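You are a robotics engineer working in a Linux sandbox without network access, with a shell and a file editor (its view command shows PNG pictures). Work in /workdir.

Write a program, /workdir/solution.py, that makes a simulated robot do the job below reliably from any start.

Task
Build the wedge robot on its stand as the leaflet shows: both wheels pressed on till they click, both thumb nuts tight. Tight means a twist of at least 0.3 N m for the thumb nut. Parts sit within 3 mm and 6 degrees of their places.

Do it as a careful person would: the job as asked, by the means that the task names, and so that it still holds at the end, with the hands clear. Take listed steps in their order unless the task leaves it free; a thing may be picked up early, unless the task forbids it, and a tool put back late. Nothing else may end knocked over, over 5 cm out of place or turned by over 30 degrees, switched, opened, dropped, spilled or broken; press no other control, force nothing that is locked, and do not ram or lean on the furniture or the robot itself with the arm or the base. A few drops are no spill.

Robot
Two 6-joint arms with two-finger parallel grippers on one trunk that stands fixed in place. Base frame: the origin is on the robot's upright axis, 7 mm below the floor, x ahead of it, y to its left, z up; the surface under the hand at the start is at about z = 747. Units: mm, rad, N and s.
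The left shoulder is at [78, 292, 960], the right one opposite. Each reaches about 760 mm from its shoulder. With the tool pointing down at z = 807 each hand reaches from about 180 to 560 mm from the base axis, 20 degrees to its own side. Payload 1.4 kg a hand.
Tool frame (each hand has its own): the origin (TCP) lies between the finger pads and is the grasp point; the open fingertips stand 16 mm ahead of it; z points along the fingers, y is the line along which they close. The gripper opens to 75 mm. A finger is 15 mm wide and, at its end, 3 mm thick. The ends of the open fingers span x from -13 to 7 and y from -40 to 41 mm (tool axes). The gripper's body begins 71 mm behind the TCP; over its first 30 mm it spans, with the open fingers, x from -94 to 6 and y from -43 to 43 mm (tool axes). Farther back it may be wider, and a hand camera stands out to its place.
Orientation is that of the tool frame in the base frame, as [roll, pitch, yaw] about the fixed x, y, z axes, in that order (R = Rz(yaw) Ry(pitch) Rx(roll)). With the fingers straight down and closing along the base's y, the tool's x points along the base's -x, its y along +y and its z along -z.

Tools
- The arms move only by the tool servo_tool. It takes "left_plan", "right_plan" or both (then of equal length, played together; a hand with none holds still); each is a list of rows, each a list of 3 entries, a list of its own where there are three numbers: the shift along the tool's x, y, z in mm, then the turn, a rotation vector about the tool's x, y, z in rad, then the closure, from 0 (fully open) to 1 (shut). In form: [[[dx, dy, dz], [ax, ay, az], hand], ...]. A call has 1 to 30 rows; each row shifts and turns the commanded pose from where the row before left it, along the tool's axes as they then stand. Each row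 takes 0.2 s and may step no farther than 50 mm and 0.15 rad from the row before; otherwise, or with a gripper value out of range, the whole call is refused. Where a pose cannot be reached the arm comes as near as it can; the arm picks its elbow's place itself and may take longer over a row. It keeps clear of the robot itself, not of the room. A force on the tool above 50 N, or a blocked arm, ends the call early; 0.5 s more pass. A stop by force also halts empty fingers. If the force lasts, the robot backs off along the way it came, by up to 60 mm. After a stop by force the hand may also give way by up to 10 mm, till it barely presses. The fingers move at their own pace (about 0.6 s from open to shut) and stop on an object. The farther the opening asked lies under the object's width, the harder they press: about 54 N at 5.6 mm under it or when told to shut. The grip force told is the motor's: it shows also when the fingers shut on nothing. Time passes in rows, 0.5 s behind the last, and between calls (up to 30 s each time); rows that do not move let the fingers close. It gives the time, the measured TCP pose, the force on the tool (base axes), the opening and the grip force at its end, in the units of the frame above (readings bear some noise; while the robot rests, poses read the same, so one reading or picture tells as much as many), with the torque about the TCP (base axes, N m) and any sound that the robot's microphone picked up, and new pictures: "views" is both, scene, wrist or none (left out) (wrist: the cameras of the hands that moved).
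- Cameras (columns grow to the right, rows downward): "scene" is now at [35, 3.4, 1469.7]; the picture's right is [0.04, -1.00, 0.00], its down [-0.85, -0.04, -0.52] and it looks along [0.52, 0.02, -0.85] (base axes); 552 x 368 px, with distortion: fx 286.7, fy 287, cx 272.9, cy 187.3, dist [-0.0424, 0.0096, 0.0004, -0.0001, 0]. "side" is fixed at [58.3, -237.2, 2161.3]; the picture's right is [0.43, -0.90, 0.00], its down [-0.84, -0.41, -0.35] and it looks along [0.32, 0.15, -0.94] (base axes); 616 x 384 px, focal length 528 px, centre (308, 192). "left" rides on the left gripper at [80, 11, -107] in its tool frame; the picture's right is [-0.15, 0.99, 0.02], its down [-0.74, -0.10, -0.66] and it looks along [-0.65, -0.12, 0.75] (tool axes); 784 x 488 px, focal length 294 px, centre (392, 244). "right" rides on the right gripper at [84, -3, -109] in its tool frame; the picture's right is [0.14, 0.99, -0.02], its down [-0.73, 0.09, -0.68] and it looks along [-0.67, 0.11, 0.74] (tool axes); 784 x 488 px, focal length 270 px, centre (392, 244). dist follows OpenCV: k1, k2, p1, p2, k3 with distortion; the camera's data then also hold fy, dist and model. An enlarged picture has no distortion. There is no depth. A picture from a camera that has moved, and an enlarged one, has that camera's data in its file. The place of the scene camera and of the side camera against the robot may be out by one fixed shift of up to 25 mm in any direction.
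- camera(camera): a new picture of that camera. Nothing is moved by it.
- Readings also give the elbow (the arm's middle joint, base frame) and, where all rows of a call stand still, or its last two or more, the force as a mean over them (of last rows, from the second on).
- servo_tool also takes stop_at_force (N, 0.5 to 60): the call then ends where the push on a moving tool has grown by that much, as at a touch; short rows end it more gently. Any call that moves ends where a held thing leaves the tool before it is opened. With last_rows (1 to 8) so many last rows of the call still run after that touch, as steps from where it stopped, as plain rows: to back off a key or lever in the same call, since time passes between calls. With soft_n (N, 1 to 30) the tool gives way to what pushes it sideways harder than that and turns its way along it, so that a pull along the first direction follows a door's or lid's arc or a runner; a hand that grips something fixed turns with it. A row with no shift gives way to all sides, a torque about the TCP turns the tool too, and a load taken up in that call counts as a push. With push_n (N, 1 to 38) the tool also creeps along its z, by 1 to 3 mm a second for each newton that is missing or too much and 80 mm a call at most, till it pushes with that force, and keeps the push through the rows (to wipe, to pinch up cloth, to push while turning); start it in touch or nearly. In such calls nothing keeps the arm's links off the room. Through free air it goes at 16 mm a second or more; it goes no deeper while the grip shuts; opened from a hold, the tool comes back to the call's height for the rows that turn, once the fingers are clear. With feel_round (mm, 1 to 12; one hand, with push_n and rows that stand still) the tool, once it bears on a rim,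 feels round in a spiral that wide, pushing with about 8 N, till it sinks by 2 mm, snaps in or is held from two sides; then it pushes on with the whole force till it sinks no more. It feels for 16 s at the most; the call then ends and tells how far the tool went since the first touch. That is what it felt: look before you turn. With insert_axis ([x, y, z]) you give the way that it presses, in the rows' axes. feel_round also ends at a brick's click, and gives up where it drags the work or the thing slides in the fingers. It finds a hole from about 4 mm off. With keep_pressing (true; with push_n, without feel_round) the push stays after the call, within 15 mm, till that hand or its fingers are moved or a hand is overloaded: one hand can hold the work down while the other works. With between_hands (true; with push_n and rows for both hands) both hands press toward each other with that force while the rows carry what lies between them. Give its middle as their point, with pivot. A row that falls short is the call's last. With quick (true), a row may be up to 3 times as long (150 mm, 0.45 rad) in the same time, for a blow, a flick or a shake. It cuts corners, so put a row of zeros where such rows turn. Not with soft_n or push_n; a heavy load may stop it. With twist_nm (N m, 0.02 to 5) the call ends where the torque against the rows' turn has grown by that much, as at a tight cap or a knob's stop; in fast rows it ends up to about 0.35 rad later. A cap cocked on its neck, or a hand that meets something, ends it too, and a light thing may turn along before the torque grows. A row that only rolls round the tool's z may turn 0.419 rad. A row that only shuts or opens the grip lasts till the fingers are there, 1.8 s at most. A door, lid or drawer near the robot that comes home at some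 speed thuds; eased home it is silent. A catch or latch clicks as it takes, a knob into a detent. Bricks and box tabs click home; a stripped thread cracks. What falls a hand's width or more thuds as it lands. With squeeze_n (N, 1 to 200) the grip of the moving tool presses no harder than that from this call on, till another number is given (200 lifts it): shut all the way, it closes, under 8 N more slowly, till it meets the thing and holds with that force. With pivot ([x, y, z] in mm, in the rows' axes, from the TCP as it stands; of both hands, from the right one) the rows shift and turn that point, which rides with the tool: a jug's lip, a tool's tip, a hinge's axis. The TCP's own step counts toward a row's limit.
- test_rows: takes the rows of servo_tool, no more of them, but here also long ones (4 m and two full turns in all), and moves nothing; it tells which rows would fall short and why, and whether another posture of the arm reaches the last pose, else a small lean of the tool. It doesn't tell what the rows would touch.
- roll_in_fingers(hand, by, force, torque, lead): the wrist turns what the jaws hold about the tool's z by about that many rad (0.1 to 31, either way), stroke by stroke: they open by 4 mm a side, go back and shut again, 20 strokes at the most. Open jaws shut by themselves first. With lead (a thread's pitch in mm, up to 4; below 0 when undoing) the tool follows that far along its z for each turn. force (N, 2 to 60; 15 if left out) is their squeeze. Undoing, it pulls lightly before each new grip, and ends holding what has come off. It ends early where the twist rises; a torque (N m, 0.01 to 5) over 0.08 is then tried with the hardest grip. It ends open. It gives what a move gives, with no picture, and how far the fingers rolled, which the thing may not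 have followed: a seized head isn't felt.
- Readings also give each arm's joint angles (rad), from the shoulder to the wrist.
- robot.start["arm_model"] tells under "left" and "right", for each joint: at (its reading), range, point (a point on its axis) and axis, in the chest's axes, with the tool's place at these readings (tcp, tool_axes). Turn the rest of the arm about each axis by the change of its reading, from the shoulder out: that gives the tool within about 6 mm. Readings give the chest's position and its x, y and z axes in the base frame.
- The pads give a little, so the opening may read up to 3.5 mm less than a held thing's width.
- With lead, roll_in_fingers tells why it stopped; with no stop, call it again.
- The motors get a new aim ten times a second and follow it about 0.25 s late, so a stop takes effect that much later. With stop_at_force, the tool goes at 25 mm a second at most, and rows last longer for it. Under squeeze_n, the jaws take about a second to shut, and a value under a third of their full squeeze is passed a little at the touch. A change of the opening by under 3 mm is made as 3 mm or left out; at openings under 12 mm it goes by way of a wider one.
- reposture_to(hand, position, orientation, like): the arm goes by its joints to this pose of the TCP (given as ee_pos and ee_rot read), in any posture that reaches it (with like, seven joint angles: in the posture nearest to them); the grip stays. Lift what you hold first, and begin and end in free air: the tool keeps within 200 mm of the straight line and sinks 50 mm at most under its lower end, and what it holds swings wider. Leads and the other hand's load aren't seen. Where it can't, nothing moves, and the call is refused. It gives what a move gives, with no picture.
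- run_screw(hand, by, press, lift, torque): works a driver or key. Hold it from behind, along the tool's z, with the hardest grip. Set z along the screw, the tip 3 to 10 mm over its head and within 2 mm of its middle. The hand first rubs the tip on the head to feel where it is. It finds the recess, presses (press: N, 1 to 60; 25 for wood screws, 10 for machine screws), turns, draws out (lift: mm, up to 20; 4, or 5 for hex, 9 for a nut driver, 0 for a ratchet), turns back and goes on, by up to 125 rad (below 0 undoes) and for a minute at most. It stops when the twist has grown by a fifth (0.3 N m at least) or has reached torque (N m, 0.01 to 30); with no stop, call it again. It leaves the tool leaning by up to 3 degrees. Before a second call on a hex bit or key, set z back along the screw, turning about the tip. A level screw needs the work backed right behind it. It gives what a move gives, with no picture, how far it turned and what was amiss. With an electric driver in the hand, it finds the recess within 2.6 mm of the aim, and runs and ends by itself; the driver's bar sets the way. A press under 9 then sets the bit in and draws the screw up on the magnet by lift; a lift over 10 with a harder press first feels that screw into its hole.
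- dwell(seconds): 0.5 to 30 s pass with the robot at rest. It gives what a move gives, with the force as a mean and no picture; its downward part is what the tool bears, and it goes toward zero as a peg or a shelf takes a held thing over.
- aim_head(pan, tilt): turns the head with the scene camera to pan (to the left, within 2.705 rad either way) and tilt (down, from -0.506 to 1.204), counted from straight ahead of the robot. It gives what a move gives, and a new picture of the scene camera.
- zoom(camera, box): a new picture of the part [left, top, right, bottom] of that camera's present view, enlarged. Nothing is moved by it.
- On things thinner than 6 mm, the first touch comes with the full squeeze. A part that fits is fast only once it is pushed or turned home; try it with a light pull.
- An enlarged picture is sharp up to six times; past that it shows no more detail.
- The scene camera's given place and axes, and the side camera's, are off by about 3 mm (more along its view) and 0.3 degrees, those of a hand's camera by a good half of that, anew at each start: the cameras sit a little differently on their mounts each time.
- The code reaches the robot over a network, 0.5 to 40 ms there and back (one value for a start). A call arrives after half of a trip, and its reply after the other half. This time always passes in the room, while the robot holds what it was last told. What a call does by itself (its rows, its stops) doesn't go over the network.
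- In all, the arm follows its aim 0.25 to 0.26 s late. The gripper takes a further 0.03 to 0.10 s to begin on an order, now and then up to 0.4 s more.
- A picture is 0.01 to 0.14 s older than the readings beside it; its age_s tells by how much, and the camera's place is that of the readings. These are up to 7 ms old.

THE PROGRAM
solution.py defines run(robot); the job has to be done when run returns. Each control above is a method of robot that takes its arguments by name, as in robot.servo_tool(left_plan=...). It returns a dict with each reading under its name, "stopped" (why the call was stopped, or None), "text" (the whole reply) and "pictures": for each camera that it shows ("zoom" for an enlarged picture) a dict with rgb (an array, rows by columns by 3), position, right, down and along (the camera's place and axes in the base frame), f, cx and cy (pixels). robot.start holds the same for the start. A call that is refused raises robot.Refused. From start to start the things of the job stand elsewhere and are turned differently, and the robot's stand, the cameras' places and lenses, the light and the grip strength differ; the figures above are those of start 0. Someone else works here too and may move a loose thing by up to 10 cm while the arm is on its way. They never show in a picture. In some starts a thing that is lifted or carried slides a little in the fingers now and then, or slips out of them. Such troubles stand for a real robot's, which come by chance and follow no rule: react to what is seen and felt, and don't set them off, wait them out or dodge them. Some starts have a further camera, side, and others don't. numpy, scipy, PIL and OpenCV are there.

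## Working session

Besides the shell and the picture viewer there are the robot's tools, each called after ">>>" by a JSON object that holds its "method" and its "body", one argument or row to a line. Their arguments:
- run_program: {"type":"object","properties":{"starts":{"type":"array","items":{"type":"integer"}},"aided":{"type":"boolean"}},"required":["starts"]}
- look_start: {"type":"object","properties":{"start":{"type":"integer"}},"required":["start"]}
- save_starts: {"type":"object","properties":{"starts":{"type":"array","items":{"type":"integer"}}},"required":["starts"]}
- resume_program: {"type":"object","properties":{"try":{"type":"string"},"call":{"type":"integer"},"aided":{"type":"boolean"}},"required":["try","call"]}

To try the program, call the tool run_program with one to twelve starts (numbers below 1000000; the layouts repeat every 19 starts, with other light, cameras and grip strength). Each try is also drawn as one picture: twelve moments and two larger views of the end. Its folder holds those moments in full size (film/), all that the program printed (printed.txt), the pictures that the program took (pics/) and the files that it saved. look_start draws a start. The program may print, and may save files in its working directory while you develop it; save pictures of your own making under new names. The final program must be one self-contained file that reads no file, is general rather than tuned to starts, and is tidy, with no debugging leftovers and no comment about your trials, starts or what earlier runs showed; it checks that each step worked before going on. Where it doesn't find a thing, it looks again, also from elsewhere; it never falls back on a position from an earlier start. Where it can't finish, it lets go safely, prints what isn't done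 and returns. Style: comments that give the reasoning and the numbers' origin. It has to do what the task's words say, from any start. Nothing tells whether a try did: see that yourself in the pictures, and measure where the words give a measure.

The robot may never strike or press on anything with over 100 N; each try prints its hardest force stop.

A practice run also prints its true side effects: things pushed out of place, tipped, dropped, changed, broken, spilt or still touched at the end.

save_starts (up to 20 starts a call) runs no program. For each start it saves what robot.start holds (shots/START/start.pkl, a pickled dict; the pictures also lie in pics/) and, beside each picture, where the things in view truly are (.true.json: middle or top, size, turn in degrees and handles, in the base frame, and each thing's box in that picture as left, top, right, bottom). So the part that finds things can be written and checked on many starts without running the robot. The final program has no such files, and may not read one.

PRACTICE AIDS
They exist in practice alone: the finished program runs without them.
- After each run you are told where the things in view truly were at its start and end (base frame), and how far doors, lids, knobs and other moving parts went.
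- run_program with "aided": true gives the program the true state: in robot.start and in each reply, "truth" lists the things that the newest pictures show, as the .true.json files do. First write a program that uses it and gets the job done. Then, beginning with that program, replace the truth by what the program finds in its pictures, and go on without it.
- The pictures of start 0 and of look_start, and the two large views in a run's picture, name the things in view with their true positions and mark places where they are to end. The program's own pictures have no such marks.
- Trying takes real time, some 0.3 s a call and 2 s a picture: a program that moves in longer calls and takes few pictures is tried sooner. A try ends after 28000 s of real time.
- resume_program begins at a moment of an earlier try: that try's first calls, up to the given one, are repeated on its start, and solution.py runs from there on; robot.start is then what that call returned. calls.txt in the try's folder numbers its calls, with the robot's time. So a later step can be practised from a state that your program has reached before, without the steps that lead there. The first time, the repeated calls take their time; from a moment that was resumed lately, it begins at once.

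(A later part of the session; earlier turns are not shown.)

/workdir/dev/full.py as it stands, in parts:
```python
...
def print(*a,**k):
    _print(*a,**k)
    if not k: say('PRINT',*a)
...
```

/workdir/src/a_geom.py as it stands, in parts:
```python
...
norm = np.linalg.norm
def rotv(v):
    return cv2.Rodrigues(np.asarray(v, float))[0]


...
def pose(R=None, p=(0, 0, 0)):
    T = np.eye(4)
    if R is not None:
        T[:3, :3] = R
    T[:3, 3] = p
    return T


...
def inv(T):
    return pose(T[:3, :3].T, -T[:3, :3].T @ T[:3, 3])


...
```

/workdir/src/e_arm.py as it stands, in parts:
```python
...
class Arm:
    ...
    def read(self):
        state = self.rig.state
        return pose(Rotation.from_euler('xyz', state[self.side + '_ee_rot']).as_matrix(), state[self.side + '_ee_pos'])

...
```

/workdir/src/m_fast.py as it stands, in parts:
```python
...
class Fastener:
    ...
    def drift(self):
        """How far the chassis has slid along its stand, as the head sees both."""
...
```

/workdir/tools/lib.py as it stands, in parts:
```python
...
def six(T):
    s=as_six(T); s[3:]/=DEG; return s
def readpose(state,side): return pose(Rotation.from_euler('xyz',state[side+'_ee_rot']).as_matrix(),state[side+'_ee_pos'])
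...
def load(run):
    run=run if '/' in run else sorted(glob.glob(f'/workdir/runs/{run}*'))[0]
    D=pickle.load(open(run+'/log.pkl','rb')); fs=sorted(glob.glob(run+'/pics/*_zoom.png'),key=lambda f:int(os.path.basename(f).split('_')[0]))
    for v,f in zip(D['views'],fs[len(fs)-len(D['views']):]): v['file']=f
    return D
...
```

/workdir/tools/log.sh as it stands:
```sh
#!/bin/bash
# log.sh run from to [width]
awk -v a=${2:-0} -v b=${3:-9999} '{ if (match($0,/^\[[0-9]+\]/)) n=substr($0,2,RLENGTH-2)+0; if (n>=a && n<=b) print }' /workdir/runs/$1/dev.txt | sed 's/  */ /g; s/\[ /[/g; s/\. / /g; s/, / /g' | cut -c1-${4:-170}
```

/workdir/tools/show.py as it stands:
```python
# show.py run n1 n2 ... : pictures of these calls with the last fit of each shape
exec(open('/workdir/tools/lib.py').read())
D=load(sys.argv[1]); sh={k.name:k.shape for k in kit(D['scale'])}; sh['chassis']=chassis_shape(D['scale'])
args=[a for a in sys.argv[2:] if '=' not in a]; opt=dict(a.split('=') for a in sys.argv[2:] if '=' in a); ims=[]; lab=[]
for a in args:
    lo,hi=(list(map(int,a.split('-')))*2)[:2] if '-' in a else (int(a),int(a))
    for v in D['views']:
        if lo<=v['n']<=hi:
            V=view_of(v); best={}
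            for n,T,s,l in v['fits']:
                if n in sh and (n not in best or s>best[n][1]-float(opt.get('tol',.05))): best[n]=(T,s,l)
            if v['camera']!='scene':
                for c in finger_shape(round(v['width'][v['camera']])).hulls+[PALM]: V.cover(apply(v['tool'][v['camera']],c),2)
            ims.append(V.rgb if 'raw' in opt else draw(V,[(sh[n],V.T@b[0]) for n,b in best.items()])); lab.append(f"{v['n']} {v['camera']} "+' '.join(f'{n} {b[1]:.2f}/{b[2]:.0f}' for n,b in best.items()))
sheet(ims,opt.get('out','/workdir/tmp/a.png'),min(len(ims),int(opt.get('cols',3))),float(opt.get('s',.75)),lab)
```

>>> {"method": "run_program", "body": {
  "starts": [2,4,37,38],
  "aided": true
}}

```text
start 2: the program ran to its end; ended at 1447 s after 671 calls; force stops 0; side effects: none; picture: runs/022_start2/film.png
truly, at the start (base frame, mm): gear motor middle [392.0, 50.0, 757.0], turned 102.0 degrees; gear motor middle [437.0, -214.0, 757.0], turned -100.0 degrees; battery pack middle [358.0, 183.0, 757.0], turned -55.0 degrees; radio receiver middle [388.0, -435.0, 756.0], turned -170.0 degrees; front ramp middle [458.0, 253.0, 762.0], turned -5.0 degrees; top plate middle [524.0, -336.0, 757.0], turned 99.0 degrees; robot wheel middle [287.0, 112.0, 770.0], turned 121.0 degrees; robot wheel middle [341.0, -304.0, 770.0], turned 8.0 degrees; thumb nut middle [363.0, -246.0, 754.0], turned 140.0 degrees; thumb nut middle [244.0, 101.0, 754.0], turned 126.0 degrees; robot chassis middle [419.0, -70.0, 788.0], turned -82.0 degrees; wedge work board middle [409.0, -71.0, 755.0], turned -82.0 degrees
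truly, at the end (base frame, mm): gear motor middle [445.0, -14.0, 781.0], turned 21.0 degrees; gear motor middle [458.0, -117.0, 781.0], turned -175.0 degrees; battery pack middle [400.0, -50.0, 781.0], turned -83.0 degrees; radio receiver middle [407.0, -112.0, 780.0], turned -83.0 degrees; front ramp middle [330.0, -81.0, 778.0], turned -83.0 degrees; top plate middle [418.0, -70.0, 805.0], turned -82.0 degrees; robot wheel middle [442.0, 14.0, 781.0], turned 7.0 degrees; robot wheel middle [462.0, -145.0, 781.0], turned 7.0 degrees; thumb nut middle [356.0, -78.0, 805.0], turned -106.0 degrees; thumb nut middle [481.0, -62.0, 805.0], turned -77.0 degrees
the left arm was stopped: stopped in row 5 (left hand): the held thing left the tool; the commanded pose is now the measured one
the battery slipped out; it is set down as it was gripped
The wedge robot is built.

start 4: the program ran to its end; ended at 1446 s after 682 calls; force stops 0; side effects: none; picture: runs/022_start4/film.png
truly, at the start (base frame, mm): gear motor middle [409.0, 137.0, 754.0], turned -118.0 degrees; gear motor middle [419.0, -168.0, 754.0], turned 122.0 degrees; battery pack middle [338.0, 117.0, 754.0], turned -67.0 degrees; radio receiver middle [305.0, -245.0, 753.0], turned -25.0 degrees; front ramp middle [538.0, 144.0, 759.0], turned -110.0 degrees; top plate middle [527.0, -359.0, 754.0], turned -171.0 degrees; robot wheel middle [341.0, 191.0, 767.0], turned -7.0 degrees; robot wheel middle [330.0, -202.0, 767.0], turned 178.0 degrees; thumb nut middle [264.0, -381.0, 751.0], turned 166.0 degrees; thumb nut middle [435.0, 271.0, 751.0], turned -40.0 degrees
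truly, at the end (base frame, mm): gear motor middle [462.0, 42.0, 778.0], turned 19.0 degrees; gear motor middle [455.0, -61.0, 778.0], turned -152.0 degrees; battery pack middle [411.0, 15.0, 778.0], turned -94.0 degrees; radio receiver middle [407.0, -46.0, 776.0], turned 87.0 degrees; front ramp middle [338.0, -2.0, 775.0], turned -94.0 degrees; top plate middle [425.0, -7.0, 801.0], turned -94.0 degrees; robot wheel middle [464.0, 69.0, 778.0], turned -3.0 degrees; robot wheel middle [454.0, -89.0, 778.0], turned 176.0 degrees; thumb nut middle [487.0, -11.0, 802.0], turned 151.0 degrees; thumb nut middle [364.0, -4.0, 802.0], turned 18.0 degrees
the right arm was stopped: stopped in row 5 (right hand): the held thing left the tool; the commanded pose is now the measured one
the nut turns without going down
the stand is not to be seen
the stand is not to be seen
the stand is not to be seen
the stand is not to be seen
the stand is not to be seen
the stand is not to be seen
the stand is not to be seen
The wedge robot is built.

start 37: the program ran to its end; ended at 1643 s after 767 calls; force stops 0; side effects: none; picture: runs/022_start37/film.png
truly, at the start (base frame, mm): gear motor middle [396.0, 128.0, 768.0], turned 167.0 degrees; gear motor middle [354.0, -144.0, 768.0], turned -35.0 degrees; battery pack middle [393.0, 199.0, 768.0], turned 6.0 degrees; radio receiver middle [286.0, -84.0, 767.0], turned 107.0 degrees; front ramp middle [551.0, 280.0, 773.0], turned -164.0 degrees; top plate middle [438.0, -359.0, 768.0], turned 101.0 degrees; robot wheel middle [316.0, 161.0, 780.0], turned 115.0 degrees; robot wheel middle [287.0, -193.0, 780.0], turned -114.0 degrees; thumb nut middle [297.0, -122.0, 765.0], turned 85.0 degrees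; thumb nut middle [298.0, 14.0, 765.0], turned -65.0 degrees; robot chassis middle [397.0, -13.0, 797.0], turned -94.0 degrees; wedge work board middle [388.0, -12.0, 766.0], turned -94.0 degrees
truly, at the end (base frame, mm): gear motor middle [427.0, 34.0, 791.0], turned 175.0 degrees; gear motor middle [420.0, -63.0, 791.0], turned -1.0 degrees; battery pack middle [379.0, 10.0, 790.0], turned -94.0 degrees; radio receiver middle [374.0, -48.0, 789.0], turned 86.0 degrees; front ramp middle [309.0, -6.0, 788.0], turned -94.0 degrees; top plate middle [393.0, -11.0, 813.0], turned -94.0 degrees; robot wheel middle [429.0, 60.0, 791.0], turned -5.0 degrees; robot wheel middle [418.0, -89.0, 791.0], turned -4.0 degrees; thumb nut middle [334.0, -7.0, 814.0], turned -129.0 degrees; thumb nut middle [451.0, -16.0, 814.0], turned 82.0 degrees
the motor does not sit in its place
the nut turns without going down
The wedge robot is built.

start 38: the program ran to its end; ended at 1392 s after 631 calls; force stops 0; side effects: none; picture: runs/022_start38/film.png
truly, at the start (base frame, mm): gear motor middle [453.0, 94.0, 766.0], turned 116.0 degrees; gear motor middle [474.0, -191.0, 766.0], turned 36.0 degrees; battery pack middle [311.0, 316.0, 766.0], turned 39.0 degrees; radio receiver middle [305.0, 28.0, 765.0], turned 59.0 degrees; front ramp middle [540.0, 228.0, 771.0], turned -67.0 degrees; top plate middle [602.0, -316.0, 766.0], turned 46.0 degrees; robot wheel middle [346.0, 153.0, 778.0], turned 86.0 degrees; robot wheel middle [413.0, -258.0, 778.0], turned -52.0 degrees; thumb nut middle [468.0, -351.0, 763.0], turned -172.0 degrees; thumb nut middle [477.0, -273.0, 763.0], turned -169.0 degrees; robot chassis middle [478.0, -36.0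, 796.0], turned -81.0 degrees; wedge work board middle [468.0, -37.0, 764.0], turned -81.0 degrees
truly, at the end (base frame, mm): gear motor middle [496.0, -84.0, 789.0], turned 10.0 degrees; gear motor middle [481.0, 15.0, 789.0], turned 179.0 degrees; battery pack middle [438.0, -21.0, 789.0], turned -81.0 degrees; radio receiver middle [447.0, -80.0, 788.0], turned 99.0 degrees; front ramp middle [371.0, -52.0, 786.0], turned -81.0 degrees; top plate middle [456.0, -39.0, 812.0], turned 99.0 degrees; robot wheel middle [478.0, 42.0, 789.0], turned 6.0 degrees; robot wheel middle [501.0, -110.0, 789.0], turned 9.0 degrees; thumb nut middle [468.0, -351.0, 763.0], turned -172.0 degrees; thumb nut middle [396.0, -49.0, 813.0], turned -119.0 degrees
the right arm was stopped: stopped in row 2 (right hand): the held thing left the tool; the commanded pose is now the measured one
the left arm was stopped: stopped in row 2 (left hand): the held thing left the tool; the commanded pose is now the measured one
the right arm was stopped: stopped in row 2 (right hand): the held thing left the tool; the commanded pose is now the measured one
the right arm was stopped: stopped in row 2 (right hand): the held thing left the tool; the commanded pose is now the measured one
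the right arm was stopped: stopped in row 2 (right hand): the held thing left the tool; the commanded pose is now the measured one
the right arm was stopped: stopped in row 8 (right hand): the held thing left the tool; the commanded pose is now the measured one
the right arm was stopped: stopped in row 2 (right hand): the held thing left the tool; the commanded pose is now the measured one
Not done: nut.
```

```bash
cd /workdir && n=$(grep "mounted plate" runs/022_start2/dev.txt | sed 's/\[//; s/\].*//'); tools/log.sh 022_start2 $n 999 150 | sed 's/ nut\[.*//; s/ chassis\[.*//' | head -90
```

```text
[295] inspect [1.7 -1.5 -0.2 0.5 -0.1 -179.8] plat 0.89/999 plate[418 -70 805] y-82 t0
[295] mounted plate t=793
[295] next_move nut@[366 -248 753.] right cost 2.3 w 27 open 49 lean 5 last True to [359 -78 800.]
[299] check True nut@[368 -248 754.] faced True nut 0.98/195
[304] take True width 25.0
[306] gauge [5.6 3.3 31.7 0.2 -4.1 0 ] nut 0.98/144 chas 0.79/944 F[0 0 0.]
[308] gauge [0.9 0.8 19.3 0.1 -1.6 -0.2] nut 0.96/145 chas 0.81/784 F[-1 -0 -0.]
[311] gauge [1 -0.1 4.6 -0.3 -0.4 -0.9] nut 0.97/146 chas 0.84/743 F[0 0 0.]
[315] inspect [-0.3 0.6 5.2 0.4 -0.4 119.1] nut 0.98/192 chas 0.84/905
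[315] stroke_range right 0.25 25 240
[317] inspect [-0.5 0.2 4.8 0.1 -1.1 118.9] nut 0.97/198 chas 0.86/745
[321] stroke -147:9 w 25.3
[325] inspect [-0.3 0.3 4.4 -0.3 -0.8 148 ] nut 0.99/193 chas 0.91/864
[329] stroke -177:0 w 25.3
[333] inspect [-0.2 0.3 4 -0.4 -0.7 147.2] nut 0.99/194 chas 0.90/857
[338] stroke -180:6 w 25.3
[342] inspect [-0.4 0.3 3.2 -0.5 -1 148.1] nut 0.98/193 chas 0.89/844
[346] stroke -178:3 w 25.3
[350] inspect [-0.4 0.3 2.7 -0.4 -1.1 148.6] nut 0.98/193 chas 0.89/847
[354] stroke -177:1 w 25.3
[358] inspect [-0.2 0.3 2.4 -0.4 -0.9 147.5] nut 0.98/194 chas 0.90/861
[363] stroke -178:3 w 25.3
[367] inspect [-0.2 0.3 1.9 -0.4 -0.6 146.7] nut 0.96/194 chas 0.90/867
[372] stroke -179:2 w 25.3
[376] inspect [-0.3 0.3 1.3 -0.3 -0.7 146.1] nut 0.99/194 chas 0.90/850
[381] stroke 180:3 w 25.3
[385] inspect [-0.4 0.4 0.8 -0.2 -1 146.2] nut 0.98/194 chas 0.91/853
[391] stroke -180:4 w 25.3
[395] inspect [-0.4 0.4 0.3 -0.2 -1.2 146.3] nut 0.96/195 chas 0.91/856
[399] stroke -180:6 w 25.3
[403] inspect [-0.4 0.3 0.1 -0.1 -1.4 146.5] nut 0.98/197 chas 0.91/853
[425] stroke 10:1 19:7 29:7 39:4 49:8 59:4 69:8 79:4 89:3 99:2 109:5 119:5 129:2 139:5 149:4 159:6 169:5 178:4 -180:2 w 25.2
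[429] inspect [-0.4 0.5 -0.6 0.1 -1.4 146.6] nut 0.98/194 chas 0.91/847
[452] stroke 10:0 19:1 29:11 39:-1 49:3 59:5 69:2 79:3 89:3 99:1 109:3 118:0 129:5 139:5 149:8 159:6 168:0 178:-2 -180:3 w 25.2
[456] inspect [-0.6 0.5 -0.9 0.1 -1.1 146.4] nut 0.99/197 chas 0.89/847
[479] stroke 10:-1 20:3 29:3 40:5 49:4 60:3 69:3 79:2 90:3 99:3 110:2 120:4 129:6 139:4 149:6 159:1 170:4 179:8 -179:6 w 25.3
[483] inspect [-0.6 0.2 -0.9 -0.1 -0.8 146.5] nut 0.98/194 chas 0.90/844
[496] stroke 9:10 18:8 28:21 35:25 40:45 43:38 46:39 49:51 52:62 w 25.3
[500] inspect [-0.7 0.4 -1.4 0.7 -0.4 161.1] nut 0.78/200 chas 0.85/926
[500] mounted nut t=1305
[500] next_move nut@[242 98 758.] right cost 4.1 w 27 open 49 lean -0 last True to [474 -63 801.]
[502] check True nut@[245 101 757.] faced True nut 0.99/196
[508] take True width 25.0
[510] gauge [5.4 -0.4 27.5 -1.4 0.2 -0.1] nut 0.99/150 chas 0.79/1036 F[2 1 0.]
[512] gauge [3.2 -2.5 15.9 -0.5 -0.4 0.2] nut 1.00/150 chas 0.81/979 F[-2 -1 -0.]
[515] gauge [-0.1 -0.8 5.3 -0.3 0.5 -1.4] nut 0.99/149 chas 0.79/873 F[-1 -0 1.]
[519] inspect [0.5 0.8 6.1 -0.8 -0.4 178.7] nut 0.98/191 chas 0.75/1027
[519] stroke_range right 0.0625 15 220
[521] inspect [0.8 0.9 6.5 -0.7 -0.1 178.9] nut 0.99/186 chas 0.77/920
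[526] stroke 164:6 w 25.3
[530] inspect [0.7 1.1 6.7 0.5 1.1 -165.9] nut 0.96/182 chas 0.66/1170
[534] stroke 179:6 w 25.3
[538] inspect [0.4 1 5.2 -0.1 0.7 -165.8] nut 0.96/182 chas 0.64/1133
[542] stroke 179:6 w 25.4
[546] inspect [0 0.9 4.2 -0.2 0.9 -165.6] nut 0.94/181 chas 0.64/1132
[550] stroke 179:5 w 25.4
[554] inspect [0.3 1.1 4.3 -0.5 1.1 -164.9] nut 0.97/180 chas 0.65/1120
[558] stroke 180:8 w 25.4
[562] inspect [0.2 1.1 4.3 0.5 2.2 -164.5] nut 0.97/180 chas 0.65/1122
[568] stroke -179:7 w 25.3
[572] inspect [0.5 1.1 3.5 -0.1 1.4 -164.6] nut 0.98/180 chas 0.64/1107
[577] stroke -180:2 w 25.2
[581] inspect [0.4 1.1 3 -0.2 1.4 -164.3] nut 0.97/181 chas 0.65/1104
[587] stroke -180:5 w 25.2
[591] inspect [0.4 1.1 2.1 -0.4 1.2 -164.1] nut 0.96/181 chas 0.64/1078
[595] stroke -180:6 w 25.2
[599] inspect [0.4 1.1 1.9 -0.3 1.1 -164 ] nut 0.99/180 chas 0.64/1085
[604] stroke -179:2 w 25.2
[608] inspect [0.3 1 1.6 -0.1 1.3 -163.9] nut 0.99/180 chas 0.65/1089
[614] stroke -179:4 w 25.2
[618] inspect [0.3 0.9 1.1 -0.2 1.1 -164 ] nut 0.97/180 chas 0.63/1068
[624] stroke -179:2 w 25.3
[628] inspect [0.4 1 0.7 -0.2 1.2 -164.1] nut 0.97/180 chas 0.63/1062
[634] stroke -180:8 w 25.3
[638] inspect [0.4 0.9 0.9 -0 1.5 -163.8] nut 0.97/180 chas 0.63/1056
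[644] STOP servo_tool stopped in row 10 (right hand): the torque grew by the amount asked; the commanded pose is now the measured one
[644] TEXT stopped in row 10 (right hand): the torque grew by the amount asked; the commanded pose is now the measured one
[647] stroke 61:-6 67:35 71:49 73:56 w 25.3
[651] inspect [-0.5 0.8 -0.9 -0 1.1 -116.7] nut 0.97/189 chas 0.84/842
[651] mounted nut t=1682
[653] drift -14.58
[656] inspect [-0.2 -0 -0.4 0.2 0.2 0 ] plat 0.87/872 chas 0.78/1558 plate[405 -72 805] y-83 t0
[671] drift -1.15
[671] PRINT The wedge robot is built.
```

View /workdir/runs/022_start2/film.png

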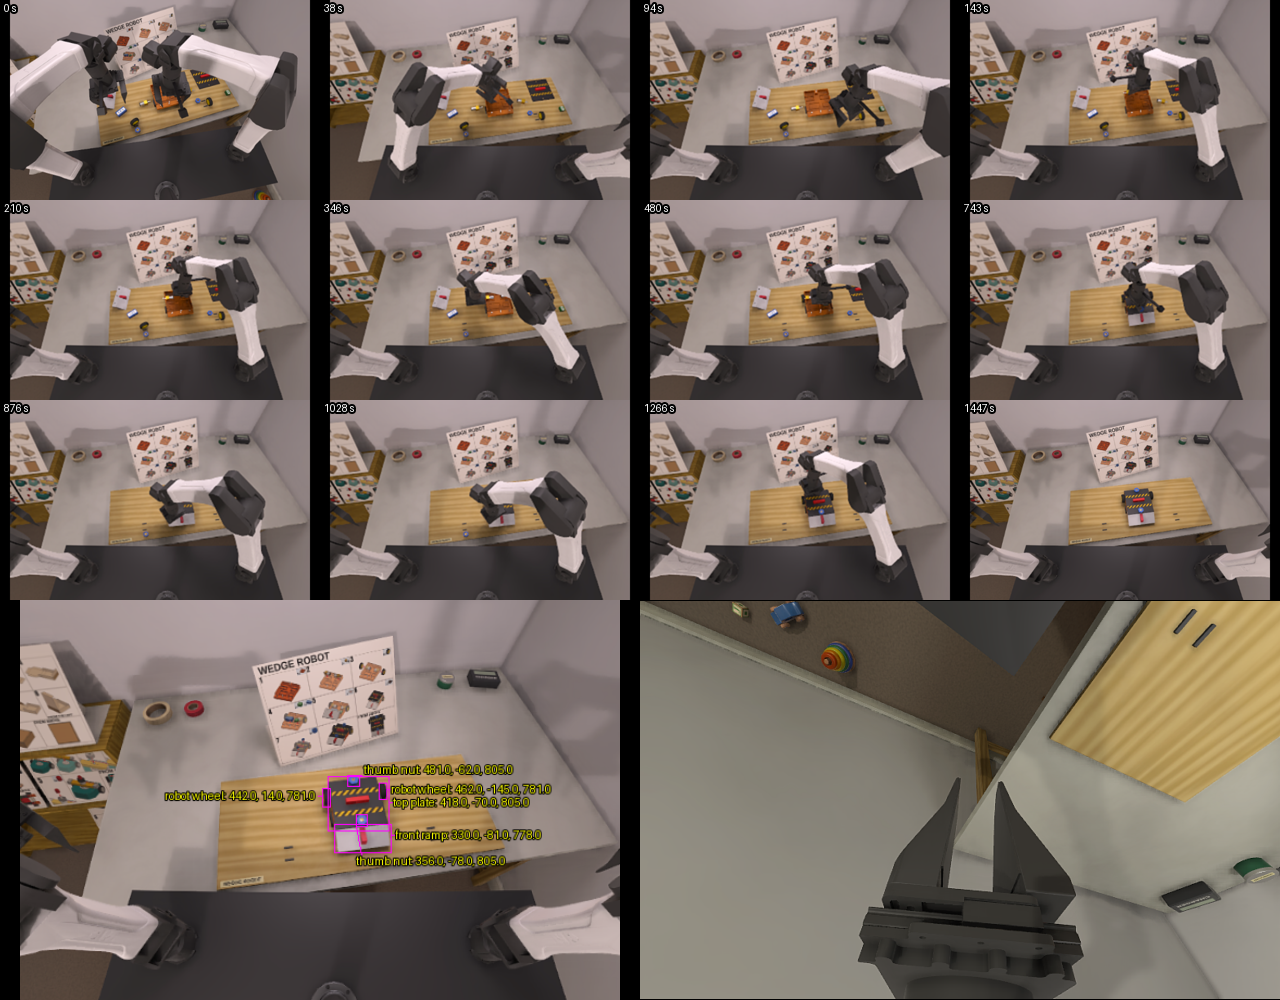

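```bash
cd /workdir; cat > tools/drift.py <<'E'
# drift.py run: truth of plate/chassis along the run, printed where it changes
exec(open('/workdir/tools/lib.py').read())
import re
for run in sys.argv[1:]:
    D=load(run); marks={int(m[0]):m[1] for m in re.findall(r'\[(\d+)\] mounted (\w+)',open(glob.glob(f'/workdir/runs/{run}*')[0]+'/dev.txt').read())}
    last={}; out=[]; plate=False
    for i,e in enumerate(D['log']):
        for t in e['truth'] or []:
            k='c' if 'chassis' in t['name'] or (plate and 'plate' in t['name']) else 'B' if 'board' in t['name'] else None
            if not k: continue
            p=np.array(t['centre'][:2])
            if k not in last or norm(p-last[k])>2: last[k]=p; out.append(f"{i+1}:{k}{p[0]:.0f},{p[1]:.0f}"+(f"t{t['tilt']}" if t['tilt'] else ''))
        if i+1 in marks: out.append('|'+marks[i+1]); plate|=marks[i+1]=='plate'
    print(run,' '.join(out))
E
python3 tools/drift.py 022_start2 022_start4 022_start37 022_start38; n=$(grep "mounted nut" runs/022_start38/dev.txt | sed 's/\[//; s/\].*//'); tools/log.sh 022_start38 $n 999 130 | grep -v "TEXT\|PRINT" | head -40
```

```text
022_start2 1:c419,-70 1:B409,-71 |motor |motor |wheel |wheel |receiver |battery |ramp |plate 321:c417,-69 338:c415,-70 362:c413,-71 399:c411,-72 |nut 517:c413,-71 550:c410,-71t1 595:c408,-72t1 644:c404,-72 |nut 661:c414,-71 664:c416,-70
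022_start4 6:c439,-9 6:B429,-8 |motor 90:c437,-8 |motor |wheel 163:c439,-9 |wheel |receiver |battery |ramp 263:c436,-8 |plate |nut 520:c433,-8 557:c431,-7 558:c434,-7 566:c431,-7 586:c429,-6 604:c426,-6 664:c424,-7 |nut
022_start37 1:c397,-13 1:B388,-12 111:c399,-11t5 |motor 135:c397,-12t3 |motor |wheel |wheel |receiver |battery |ramp |plate 478:c399,-13t1 485:c397,-12 |nut 597:c395,-13 616:c392,-12t2 636:c390,-13t1 649:c388,-12t1 |nut 742:c391,-12 760:c393,-11
022_start38 1:c478,-36 1:B468,-37 |motor |motor |wheel 184:c471,-36 |wheel |receiver |battery |ramp |plate 337:c468,-37 360:c466,-38t1 420:c468,-37 485:c459,-38 506:c456,-38 520:c458,-39 526:c456,-40 542:c458,-38 580:c456,-39 611:c458,-38 626:c456,-39
```

```bash
cd /workdir && tools/log.sh 022_start38 310 540 130 | grep -v "TEXT\|PRINT" | sed 's/ chassis\[.*//; s/; the commanded.*//' | head -60; cat > tmp/t.py <<'E'
exec(open('tools/lib.py').read())
D=load(sys.argv[1]); side=sys.argv[2]
for i in range(int(sys.argv[3])-1,int(sys.argv[4])):
    e=D['log'][i]
    if e['name']!='servo_tool' or side+'_plan' not in e['args']: continue
    rd=readpose(e['state'],side); s=e['state']
    print(i+1,len(e['args'][side+'_plan']),'tool',e['tool'][side][:3,3].round(1),'r-a',(rd[:3,3]-e['aim'][side][:3,3]).round(1),six(rd@inv(e['aim'][side]))[3:].round(1),'F',s[side+'_force'],'M',s[side+'_torque'],'w',s[side+'_gripper_width'],s[side+'_gripper_force'],[(t['name'][-3:],t['centre'],t['tilt']) for t in e['truth'] or [] if sys.argv[5] in t['name']][:1])
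E
cp tmp/t.py tools/calls.py; python3 tools/calls.py 022_start2 right 541 550 plate | sed 's/  */ /g'
```

```text
[311] inspect [1.2 0.8 1.1 -0.1 -0.4 179.6] plat 0.92/971 plate[470 -36 812] y100 t0
[311] mounted plate t=824
[311] next_move nut@[473 -279 763.] right cost 2.5 w 26 open 48 lean 10 last True to [410 -52 806.]
[315] check True nut@[474 -282 761.] faced True nut 0.99/191
[320] take True width 24.1
[322] gauge [2.2 1.1 32.9 0.1 -0.4 0.3] nut 0.96/143 chas 0.79/884 F[-1 -0 0.] nut[412 -44 846] y-139 t1
[324] gauge [3.2 0.3 19.5 -0.3 -1.7 0 ] nut 0.97/141 chas 0.78/797 F[-0 -0 0.] nut[413 -44 832] y-139 t1
[327] gauge [-0.4 -0.4 4.9 0.5 -0.8 0.2] nut 0.98/143 chas 0.79/737 F[-1 -0 2.] nut[410 -47 818] y-139 t0
[331] inspect [0.5 -0.2 4.8 0.8 0.2 120.3] nut 0.97/185 chas 0.81/899 nut[410 -47 818] y-139 t0
[331] stroke_range right 0.0625 20 230
[333] inspect [0.6 -0.4 4.7 0.4 -0.1 120 ] nut 0.98/196 chas 0.91/927 nut[410 -47 818] y-139 t0
[337] stroke 160:1 w 24.4
[341] inspect [0.6 -0.3 4.6 0.5 -0.3 136.3] nut 0.78/192 chas 0.94/876 nut[409 -47 818] y60 t0
[344] stroke 176:4 w 24.4
[348] inspect [0.5 -0.2 4.2 0.8 -0.5 137.7] nut 0.83/192 chas 0.94/874 nut[408 -47 817] y-120 t0
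[351] stroke 177:1 w 24.4
[355] inspect [0 -0.3 2.9 0.7 -0.6 139 ] nut 0.98/192 chas 0.95/868 nut[408 -46 817] y59 t0
[360] stroke 179:4 w 24.4
[364] inspect [0.2 -0.3 2.6 0.6 -0.9 141.3] nut 0.96/190 chas 0.95/855 nut[406 -45 816] y-120 t0
[369] stroke -179:-3 w 24.4
[373] inspect [0.4 -0.3 2.2 0.2 -0.7 141.2] nut 0.98/191 chas 0.90/861 nut[407 -45 816] y58 t0
[379] stroke -179:3 w 24.4
[383] inspect [0.3 -0.2 1.7 0.2 -0.5 140.9] nut 0.98/191 chas 0.91/843 nut[407 -45 815] y-123 t0
[388] stroke -179:4 w 24.4
[392] inspect [0 -0.2 0.9 -0.1 -0.6 140.1] nut 0.98/189 chas 0.92/840 nut[407 -45 815] y57 t0
[398] stroke 180:2 w 24.4
[402] inspect [0.5 -0.2 0.8 -0 -0.7 140.4] nut 0.98/190 chas 0.90/846 nut[407 -45 814] y-123 t0
[407] stroke -180:3 w 24.4
[411] inspect [0.5 0.2 0.4 -0 -0.7 140.5] nut 0.96/189 chas 0.89/837 nut[407 -45 814] y58 t0
[417] stroke -179:-2 w 24.4
[421] inspect [0.9 -0.1 -0.2 -0.1 -1 140.8] nut 0.98/189 chas 0.90/838 nut[408 -45 813] y-122 t0
[444] stroke 9:4 19:5 30:0 40:1 49:1 59:5 69:5 79:3 89:2 99:4 109:2 119:7 129:2 140:5 149:1 159:5 169:1 179:4 -179:5 w 24.4
[448] inspect [0.8 -0.2 -0.7 0.3 -1 141.1] nut 0.99/189 chas 0.90/832 nut[408 -45 813] y58 t0
[470] stroke 10:7 20:2 30:1 39:3 50:3 59:4 69:3 79:5 89:10 98:16 106:20 113:25 120:33 123:34 128:44 130:40 133:44 136:55 w 24.4
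[474] inspect [0.3 -0.2 -1.2 0.1 1.1 -173.6] nut 0.98/194 chas 0.92/814 nut[408 -45 813] y-76 t0
[485] STOP servo_tool stopped in row 2 (right hand): the held thing left the tool
[492] inspect [0.7 -0.6 0.1 1.6 -1 -178.6] nut 0.98/175 chas 0.76/1098 nut[400 -49 813] y-76 t0
[492] stroke_range left 0.0625 300 510
[494] inspect [1.2 -0.2 -0.4 0.8 -0.4 -177.7] nut 0.92/189 chas 0.84/891 nut[400 -49 813] y-76 t0
[506] STOP servo_tool stopped in row 2 (left hand): the held thing left the tool
[511] inspect [1.3 0 -0.4 1 -0.1 -176.7] nut 0.97/171 chas 0.77/991 nut[396 -47 813] y-80 t0
[511] stroke_range right 0.25 25 240
[515] inspect [0.9 -0.3 -0.8 0.9 -0.3 -177.4] nut 0.99/197 chas 0.91/867 nut[396 -47 813] y-80 t0
[526] STOP servo_tool stopped in row 2 (right hand): the held thing left the tool
[532] inspect [1.2 0 -0.5 1 0.3 -178 ] nut 0.96/167 chas 0.75/948 nut[396 -49 813] y-81 t0
[532] stroke_range right 0.25 25 240
[536] inspect [0.9 -0.3 -0.7 0.6 -0.2 -178.8] nut 0.99/198 chas 0.91/859 nut[396 -49 813] y-81 t0
541 2 tool [475.7 -60. 825.9] r-a [-0. -0.1 -1.5] [-0.2 0.4 0.1] F [0.0, -0.4, 0.6] M [-0.03, 0.04, 0.02] w 25.4 29.8 [('ate', [411.0, -71.0, 805.0], 0)]
542 26 tool [474.8 -61.4 826.1] r-a [-0. -2.4 0.1] [-0.7 -0.2 0.5] F [0.8, 0.9, 0.2] M [-0.01, 0.12, 0.06] w 25.4 29.0 [('ate', [411.0, -71.0, 805.0], 1)]
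543 3 tool [475.2 -62.1 826.1] r-a [ 0.4 -0.7 0. ] [-0. -0.1 -0.1] F [1.1, -0.5, 0.5] M [0.0, 0.17, -0.01] w 25.4 29.5 [('ate', [411.0, -71.0, 805.0], 1)]
544 2 tool [474.7 -62.1 825.7] r-a [-0.1 -0.7 -0.4] [-0.1 0. -0.1] F [-0.6, -0.9, 0.6] M [0.0, -0.01, -0.02] w 39.4 0.0 [('ate', [411.0, -71.0, 805.0], 0)]
545 26 tool [475.3 -61.3 823.5] r-a [-0.2 -0.7 -2.5] [-0.3 0.1 -0.2] F [2.6, 0.3, -0.3] M [-0.01, -0.01, -0.02] w 39.4 0.0 [('ate', [411.0, -71.0, 805.0], 0)]
547 2 tool [475.2 -61.3 823.4] r-a [ 0.5 -0.8 -1.7] [-0.3 0.1 0.1] F [1.5, 1.6, -0.3] M [-0.01, 0.03, -0.01] w 39.4 0.0 [('ate', [411.0, -71.0, 805.0], 0)]
548 2 tool [474.9 -60.7 824.2] r-a [ 0.6 -0.9 -2.2] [-0.2 -0. 0.1] F [1.3, 0.6, -0.4] M [0.0, -0.01, -0.02] w 39.4 0.0 [('ate', [411.0, -71.0, 805.0], 0)]
549 2 tool [475.4 -60.5 824.7] r-a [ 1.1 -0.7 -1.7] [-0.2 -0.1 0. ] F [1.5, 1.7, 0.1] M [-0.02, 0.05, 0.0] w 25.4 29.9 [('ate', [411.0, -71.0, 805.0], 0)]
550 26 tool [474.2 -61.3 824.6] r-a [ 0.2 -2.4 -0.5] [-0.6 -0.3 0.4] F [-0.3, -0.3, -0.2] M [-0.02, 0.09, 0.05] w 25.4 29.6 [('ate', [410.0, -71.0, 805.0], 1)]
```

```bash
cd /workdir && python3 tools/calls.py 022_start38 right 458 486 nut | sed 's/  */ /g; s/\.0,/,/g' | cut -c1-175
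```

```text
458 3 tool [408.8 -51.6 827.4] r-a [ 1.3 -3.1 1. ] [-0.2 0.3 0.9] F [-1.9, -1.2, -0.1] M [0.06, -0.13, 0.04] w 24.4 32.0 [('nut', [468, -351, 763.0], 0)]
459 3 tool [409. -51.2 827.2] r-a [ 1.3 -2.5 0.8] [-0.3 0.4 0.8] F [0.5, 0.9, 1.3] M [0, -0.06, 0.03] w 24.4 32.0 [('nut', [468, -351, 763.0], 0)]
460 3 tool [409.1 -51.6 827.1] r-a [ 1.3 -2.8 0.7] [-0.3 0.3 1.6] F [2.2, -0.1, 2.9] M [0.1, 0.18, 0.05] w 24.4 32.3 [('nut', [468, -351, 763.0], 0)]
461 3 tool [408.9 -51.9 827. ] r-a [ 1. -3. 0.6] [-0.3 0.7 1.6] F [-2.9, -0.4, -0.3] M [0.13, -0.1, 0.1] w 24.4 32.1 [('nut', [468, -351, 763.0], 0)]
462 3 tool [409.2 -51.8 827. ] r-a [ 1.2 -2.8 0.6] [-0.2 0.4 2.2] F [0.9, 0.5, 1.3] M [0.07, 0.09, 0.16] w 24.4 31.9 [('nut', [468, -351, 763.0], 0)]
463 3 tool [409.2 -52. 827. ] r-a [ 1.1 -2.8 0.6] [-0.3 0.5 2.7] F [1.1, -0.4, 0.5] M [0.23, 0.04, 0.2] w 24.4 32.1 [('nut', [468, -351, 763.0], 0)]
464 3 tool [409.3 -52. 826.8] r-a [ 1.2 -2.6 0.4] [-0.3 0.5 3.4] F [0.6, -0.5, -0.1] M [0.31, -0.04, 0.25] w 24.4 32.2 [('nut', [468, -351, 763.0], 0)]
465 2 tool [409.2 -51.9 827.1] r-a [ 1.1 -2.4 0.7] [-0.3 0.2 3.5] F [0.8, 1.2, 1.5] M [-0.01, -0.01, 0.33] w 24.4 32.2 [('nut', [468, -351, 763.0], 0)]
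466 2 tool [408.9 -52.3 826.7] r-a [ 0.8 -2.7 0.3] [-0.4 0.1 4.2] F [-2.3, -1.6, 0.7] M [0.33, -0.24, 0.34] w 24.4 31.8 [('nut', [468, -351, 763.0], 0)]
467 2 tool [409.4 -52. 827.2] r-a [ 1.2 -2.3 0.8] [-0.3 0. 4. ] F [3.3, 1, 1.2] M [0.21, -0.08, 0.44] w 24.4 32.3 [('nut', [468, -351, 763.0], 0)]
468 2 tool [409.2 -52.1 827. ] r-a [ 1.1 -2.4 0.6] [-0.4 0.1 4.8] F [-0.7, -0.6, 0.3] M [0.39, -0.36, 0.4] w 24.4 32.5 [('nut', [468, -351, 763.0], 0)]
469 2 tool [409.4 -52. 827. ] r-a [ 1.2 -2.2 0.6] [-0.4 -0.2 4.8] F [1, 0.1, 0.6] M [0.27, -0.25, 0.44] w 24.4 32.5 [('nut', [468, -351, 763.0], 0)]
470 2 tool [408.3 -52.6 826.5] r-a [ 0.2 -2.8 0.1] [-0.4 -0.4 4.9] F [-2.2, -1.1, -0.5] M [0.06, 0.04, 0.55] w 24.4 32.4 [('nut', [468, -351, 763.0], 0)]
471 4 tool [408.6 -52.7 826.6] r-a [ 0.3 -0.1 0.1] [-0.1 0.4 0.7] F [-2, -0.3, -0.1] M [0.04, -0.15, 0.09] w 24.4 31.8 [('nut', [468, -351, 763.0], 0)]
472 2 tool [411.1 -54.3 826.9] r-a [ 2.8 -1.7 0.4] [0.1 0.2 0.4] F [-0.9, -0.4, 0.8] M [-0.01, 0, -0.02] w 38.4 0.0 [('nut', [468, -351, 763.0], 0)]
473 30 tool [412.5 -55.1 823.9] r-a [ 5.9 -6.5 -2.5] [-0.5 0.2 -0.5] F [0.3, 1.4, -0.7] M [-0.01, -0.01, 0.0] w 38.4 0.1 [('nut', [468, -351, 763.0], 0)]
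475 9 tool [413.3 -50. 826.9] r-a [ 6.3 -1.8 0.9] [ 0.2 -0.3 0.6] F [-0.7, -0.2, 0.6] M [-0.02, -0.02, 0.0] w 38.4 0.1 [('nut', [468, -351, 763.0], 0)]
476 2 tool [409.7 -49.8 826.2] r-a [ 7.5 -3.4 0.9] [ 0.1 -0.4 0.4] F [0.3, 0.6, 0.3] M [0.01, 0.04, 0.01] w 38.4 0.0 [('nut', [468, -351, 763.0], 0)]
477 2 tool [406.8 -49.4 825.1] r-a [ 6.6 -4.4 -0.1] [-0.1 -0.2 0.2] F [0.8, 0.5, 0.4] M [-0.02, -0.01, -0.01] w 38.4 0.1 [('nut', [468, -351, 763.0], 0)]
478 2 tool [406.6 -49.4 824.2] r-a [ 6.2 -5.4 -1.8] [-0.1 0. 0. ] F [-0.6, -0.4, 0.2] M [-0.01, 0.03, -0.01] w 38.4 0.0 [('nut', [468, -351, 763.0], 0)]
479 2 tool [406.4 -48.6 825. ] r-a [ 6. -4.6 -1. ] [-0.1 -0. 0.2] F [-1.1, 0, -0.6] M [-0.01, -0.06, 0.04] w 24.4 26.4 [('nut', [468, -351, 763.0], 0)]
480 3 tool [408.3 -49.5 824.9] r-a [ 1.1 -1.5 -1.1] [-0.7 0.7 4. ] F [-1.6, -1.2, 0.8] M [0.05, 0.06, 0.4] w 24.9 29.0 [('nut', [468, -351, 763.0], 0)]
481 2 tool [408.3 -49.2 824.9] r-a [ 1.1 -1.2 -1.1] [-0.3 0.9 3.9] F [-1.4, -0.1, 1.0] M [0.04, 0.02, 0.37] w 25.2 31.6 [('nut', [468, -351, 763.0], 0)]
482 2 tool [408.6 -48. 825. ] r-a [ 1.3 0. -1. ] [-0.2 0.9 3.5] F [0.1, 3, -0.2] M [-0.11, -0.3, 0.32] w 25.8 34.3 [('nut', [468, -351, 763.0], 0)]
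483 2 tool [408.6 -47.5 824.8] r-a [ 1.1 0.6 -1.2] [-0.1 0.6 3.4] F [-1.5, 0.1, 0.3] M [0.06, 0.03, 0.35] w 26.3 32.9 [('nut', [468, -351, 763.0], 0)]
484 2 tool [408.9 -46.5 824.8] r-a [ 1.4 1.6 -1.2] [0. 0.5 3. ] F [-0.3, 0.5, 1.5] M [0, 0, 0.24] w 26.6 32.3 [('nut', [468, -351, 763.0], 0)]
485 2 tool [414.4 -41.2 826.1] r-a [6.8 7.2 0.3] [ 1.9 -0.5 0.9] F [0.4, 2.5, 0.6] M [0.05, 0.02, -0.01] w 0.0 3.9 [('nut', [468, -351, 763.0], 0)]
486 3 tool [414.6 -38.7 825.4] r-a [ 0.2 2.5 -0.7] [ 0.4 -0.2 0.1] F [-0.4, -0.2, -0.7] M [0.03, -0.03, 0.01] w 0.0 3.5 [('nut', [468, -351, 763.0], 0)]
```

```bash
cd /workdir && python3 tools/calls.py 022_start38 right 320 450 xx | awk '$2>15' | sed 's/  */ /g; s/\.0,/,/g; s/ F .* w / w /' | cut -c1-110; python3 - <<'E'
exec(open('/workdir/tools/lib.py').read())
D=load('022_start38'); e=D['log'][353]; print(e['text']); print(e['args']['right_plan'][:2]); print(list(e['state']))
E
```

```text
323 20 tool [412.5 -50.7 845.7] r-a [2.2 2. 4. ] [ 0.6 -0.6 0.2] w 24.1 54.1 []
325 30 tool [410.5 -54.8 831.7] r-a [-2.2 -0.4 -0.4] [-0.1 -0.1 -0.1] w 24.1 53.7 []
326 30 tool [409.3 -53.5 831.5] r-a [0.2 0.6 3.7] [ 0. -0.4 -0. ] w 24.1 54.2 []
337 23 tool [409.2 -54.3 828.9] r-a [1.2 1.9 3.6] [ 0.5 -0.6 0.1] w 24.4 26.1 []
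340 26 tool [408.1 -52.7 828.1] r-a [-0.9 -1.2 -3.4] [ 0.1 0.4 -0.5] w 38.4 0.2 []
344 25 tool [408.8 -54.3 831.2] r-a [1.4 1.2 5.1] [ 0.3 -0.3 0.1] w 24.4 31.2 []
347 26 tool [407.2 -52.2 828.5] r-a [-1.2 -1.4 -3.8] [-0.2 0.6 -0.4] w 38.4 0.0 []
351 25 tool [408.5 -53.9 830. ] r-a [2.1 1.4 4.4] [ 0.4 -0.4 0.4] w 24.4 32.1 []
354 26 tool [406.8 -52.5 827.7] r-a [-0.6 -2. -4.1] [-0.3 0.4 -0.6] w 38.4 0.1 []
360 26 tool [407.1 -53.2 829. ] r-a [-0.7 -1.5 -1.7] [-0.2 -0.2 0.3] w 24.4 25.9 []
363 26 tool [407.7 -53.5 827.6] r-a [ 0.7 -3.3 -3.1] [-0.1 0.1 -0.6] w 38.4 0.0 []
369 26 tool [407.8 -52.2 830.9] r-a [ 0.3 -0.5 0.5] [ 0. -0. 0.4] w 24.4 25.9 []
372 26 tool [407.5 -52.8 827. ] r-a [ 0.8 -2.7 -3.4] [-0.1 0.2 -0.6] w 38.4 0.1 []
379 26 tool [407.9 -53.2 829.6] r-a [ 0.7 -2.7 -0. ] [-0.2 0. -0. ] w 24.4 26.3 []
382 26 tool [407.5 -53.4 825.4] r-a [ 1.2 -4.5 -4.2] [-0. 0.2 -0.6] w 38.4 0.1 []
388 26 tool [408.3 -53. 828.2] r-a [ 0.6 -1.5 -0.9] [-0.1 0.1 0.1] w 24.4 26.3 []
391 26 tool [409.3 -53.9 825.5] r-a [ 2.4 -4. -3.5] [-0.1 0.3 -0.4] w 38.4 0.1 []
398 26 tool [408.1 -52.9 826.7] r-a [ 0.8 -2.4 -2.1] [-0.2 0.1 0.5] w 24.4 32.0 []
401 26 tool [408. -52.8 825.3] r-a [ 1.6 -3.8 -3.4] [-0.2 0.4 -0.5] w 38.4 0.1 []
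407 26 tool [408.8 -53.5 827. ] r-a [ 1.8 -3.2 -1.3] [-0. 0.1 0.3] w 24.4 25.6 []
410 26 tool [408.7 -53.5 824.6] r-a [ 2.6 -4.8 -3.6] [-0.1 0.2 -0.5] w 38.4 0.1 []
417 26 tool [409.3 -54.3 828.4] r-a [ 2.3 -4.1 0.5] [-0.1 0.2 0.1] w 24.4 31.6 []
420 26 tool [409.6 -53.4 824.8] r-a [ 3.4 -4.8 -3. ] [-0.1 0.3 -0.3] w 38.4 0.1 []
447 26 tool [409.4 -53.5 823.8] r-a [ 2.8 -5.6 -4. ] [-0.3 0.5 -0.4] w 38.4 0.1 []
t: 855.6
left_ee_pos: [161.3, 486.5, 997.0]
left_ee_rot: [-3.113, -0.035, -2.033]
left_force: [0.4, 0.6, 1.6]
left_torque: [0.02, -0.01, 0.0]
left_gripper_width: 74.5
left_gripper_force: 0.1
left_joint angles: [-1.098, -0.028, 0.0, 1.794, 1.412, 1.543, 0.01]
left_elbow: [66.0, 311.0, 1224.1]
right_ee_pos: [403.6, -45.4, 828.6]
right_ee_rot: [-3.122, -0.096, -1.143]
right_force: [1.2, 0.5, 0.2]
right_torque: [0.0, 0.0, -0.02]
right_gripper_width: 38.4
right_gripper_force: 0.1
right_joint angles: [0.771, 0.775, 0.0, 1.381, 1.002, 1.667, -1.227]
right_elbow: [207.1, -157.0, 1149.0]
right joints allow a turn about the tool's z of: [3.316, -0.698]
chest position: [0.1, 0.0, 960.1]
chest axes: [[1.0, 0.0, 0.0], [0.0, 1.0, 0.0], [0.0, 0.0, 1.0]]
head pan, tilt: [0.0, 1.051]
[[[2.308554087830231, 0.6494956079380358, -1.5267314838996526], [0.004506293702451267, 0.008347059346300518, -0.11898104738756274], 0.4931011148649699], [[0.4249166790691561, 0.07871774118189023, 0.11966677775274093], [0.01086338606988432, -0.0007529383242703871, -0.1252934606387179], 0.4931011148649699]]
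['stopped', 't', 'left_ee_pos', 'left_ee_rot', 'left_force', 'left_torque', 'left_gripper_width', 'left_gripper_force', 'left_joint angles', 'left_elbow', 'right_ee_pos', 'right_ee_rot', 'right_force', 'right_torque', 'right_gripper_width', 'right_gripper_force', 'right_joint angles', 'right_elbow', "right joints allow a turn about the tool's z of", 'chest position', 'chest axes', 'head pan, tilt']
```

```bash
cd /workdir && cat > tmp/t.py <<'E'
exec(open('/workdir/tools/lib.py').read())
D=load('022_start38'); side='right'
def run(f,end=lambda A:A):
    A=D['log'][336]['aim'][side].copy(); out=[]
    for i in range(337,450):
        e=D['log'][i]
        if e['name']!='servo_tool' or side+'_plan' not in e['args']: continue
        for s,r,_ in e['args'][side+'_plan']: A=A@f(np.array(s),np.array(r))
        A=end(A)
        if len(e['args'][side+'_plan'])>15 and e['state'][side+'_gripper_width']>30: out.append(readpose(e['state'],side)[:3,3]-A[:3,3])
    out=np.array(out); return out.std(0),out[-1]-out[0]
print('exact',run(lambda s,r:pose(rotv(r),s)))
print('.1',run(lambda s,r:pose(rotv(r),s.round(1))))
print('.1 .001',run(lambda s,r:pose(rotv(r.round(3)),s.round(1))))
print('after',run(lambda s,r:pose(rotv(r),rotv(r)@s)))
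print('half',run(lambda s,r:pose(rotv(r),rotv(r/2)@s)))
for d in(.1,.3,.5,1): print('dead',d,run(lambda s,r:pose(rotv(r),s*(norm(s)>d))))
E
python3 tmp/t.py
```

```text
exact (array([1.52, 1.4 , 0.36]), array([ 3.7 , -4.41, -0.52]))
.1 (array([0.51, 0.5 , 0.39]), array([-0.74, -1.29, -0.5 ]))
.1 .001 (array([0.52, 0.51, 0.39]), array([-0.69, -1.36, -0.61]))
after (array([3.69, 4.84, 0.38]), array([11.05, 14.61, -0.71]))
half (array([2.59, 1.83, 0.37]), array([ 7.39,  5.15, -0.61]))
dead 0.1 (array([1.52, 1.41, 0.36]), array([ 3.71, -4.46, -0.51]))
dead 0.3 (array([2.05, 1.25, 0.54]), array([ 7.02, -1.32, -1.55]))
dead 0.5 (array([3.55, 3.67, 1.05]), array([ -9.7 , -11.17,   2.97]))
dead 1 (array([1.78, 5.18, 0.75]), array([  4.86, -17.03,   1.57]))
```

```bash
cd /workdir && cat > tmp/t.py <<'E'
exec(open('/workdir/tools/lib.py').read())
def run(f):
    A=D['log'][a-1]['aim'][side].copy(); out=[]
    for i in range(a,b):
        e=D['log'][i]
        if e['name']!='servo_tool' or side+'_plan' not in e['args']: continue
        for s,r,_ in e['args'][side+'_plan']: A=A@f(np.array(s),np.array(r))
        if len(e['args'][side+'_plan'])>15 and e['state'][side+'_gripper_width']>30: R=readpose(e['state'],side); out.append(np.r_[R[:3,3]-A[:3,3],six(R@inv(A))[3:]])
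    out=np.array(out); return out.std(0)
for r,side,a,b in(('2','right',321,483),('2','right',526,640),('38','right',337,450)):
    D=load('022_start'+r)
    print('exact',run(lambda s,r:pose(rotv(r),s)))
    print('.1',run(lambda s,r:pose(rotv(r),s.round(1))))
    print('.1 .001',run(lambda s,r:pose(rotv(r.round(3)),s.round(1))))
E
python3 tmp/t.py; tools/log.sh 022_start4 640 700 150 | sed 's/ chassis\[.*//' | uniq | tail -12;  python3 tools/show.py 022_start4 676 s=1.6 raw=1
```

```text
exact [0.44 1.13 0.53 0.11 0.12 0.15]
.1 [0.43 0.59 0.52 0.11 0.12 0.15]
.1 .001 [0.43 0.57 0.51 0.36 0.3  0.21]
exact [0.76 1.43 0.69 0.15 0.2  0.11]
.1 [0.43 0.86 0.59 0.15 0.2  0.11]
.1 .001 [0.42 0.87 0.6  0.25 0.24 0.4 ]
exact [1.52 1.4  0.36 0.12 0.14 0.11]
.1 [0.51 0.5  0.39 0.12 0.14 0.11]
.1 .001 [0.52 0.51 0.39 0.35 0.23 1.  ]
[655] inspect [-0.2 0.7 -0.9 0.6 0.1 163.8] nut 0.80/164 chas 0.65/1155 nut[488 -7 802] y-172 t0
[669] stroke 9:16 17:19 24:29 30:37 33:39 36:46 39:51 41:49 44:56 w 25.0
[673] inspect [0 1.2 -0.5 -0.5 0.6 -176.9] nut 0.99/187 chas 0.72/1164 nut[487 -11 802] y151 t0
[673] mounted nut t=1783
[676] PRINT the stand is not to be seen
[677] PRINT the stand is not to be seen
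[678] PRINT the stand is not to be seen
[679] PRINT the stand is not to be seen
[680] PRINT the stand is not to be seen
[681] PRINT the stand is not to be seen
[682] PRINT the stand is not to be seen
[682] PRINT The wedge robot is built.
```

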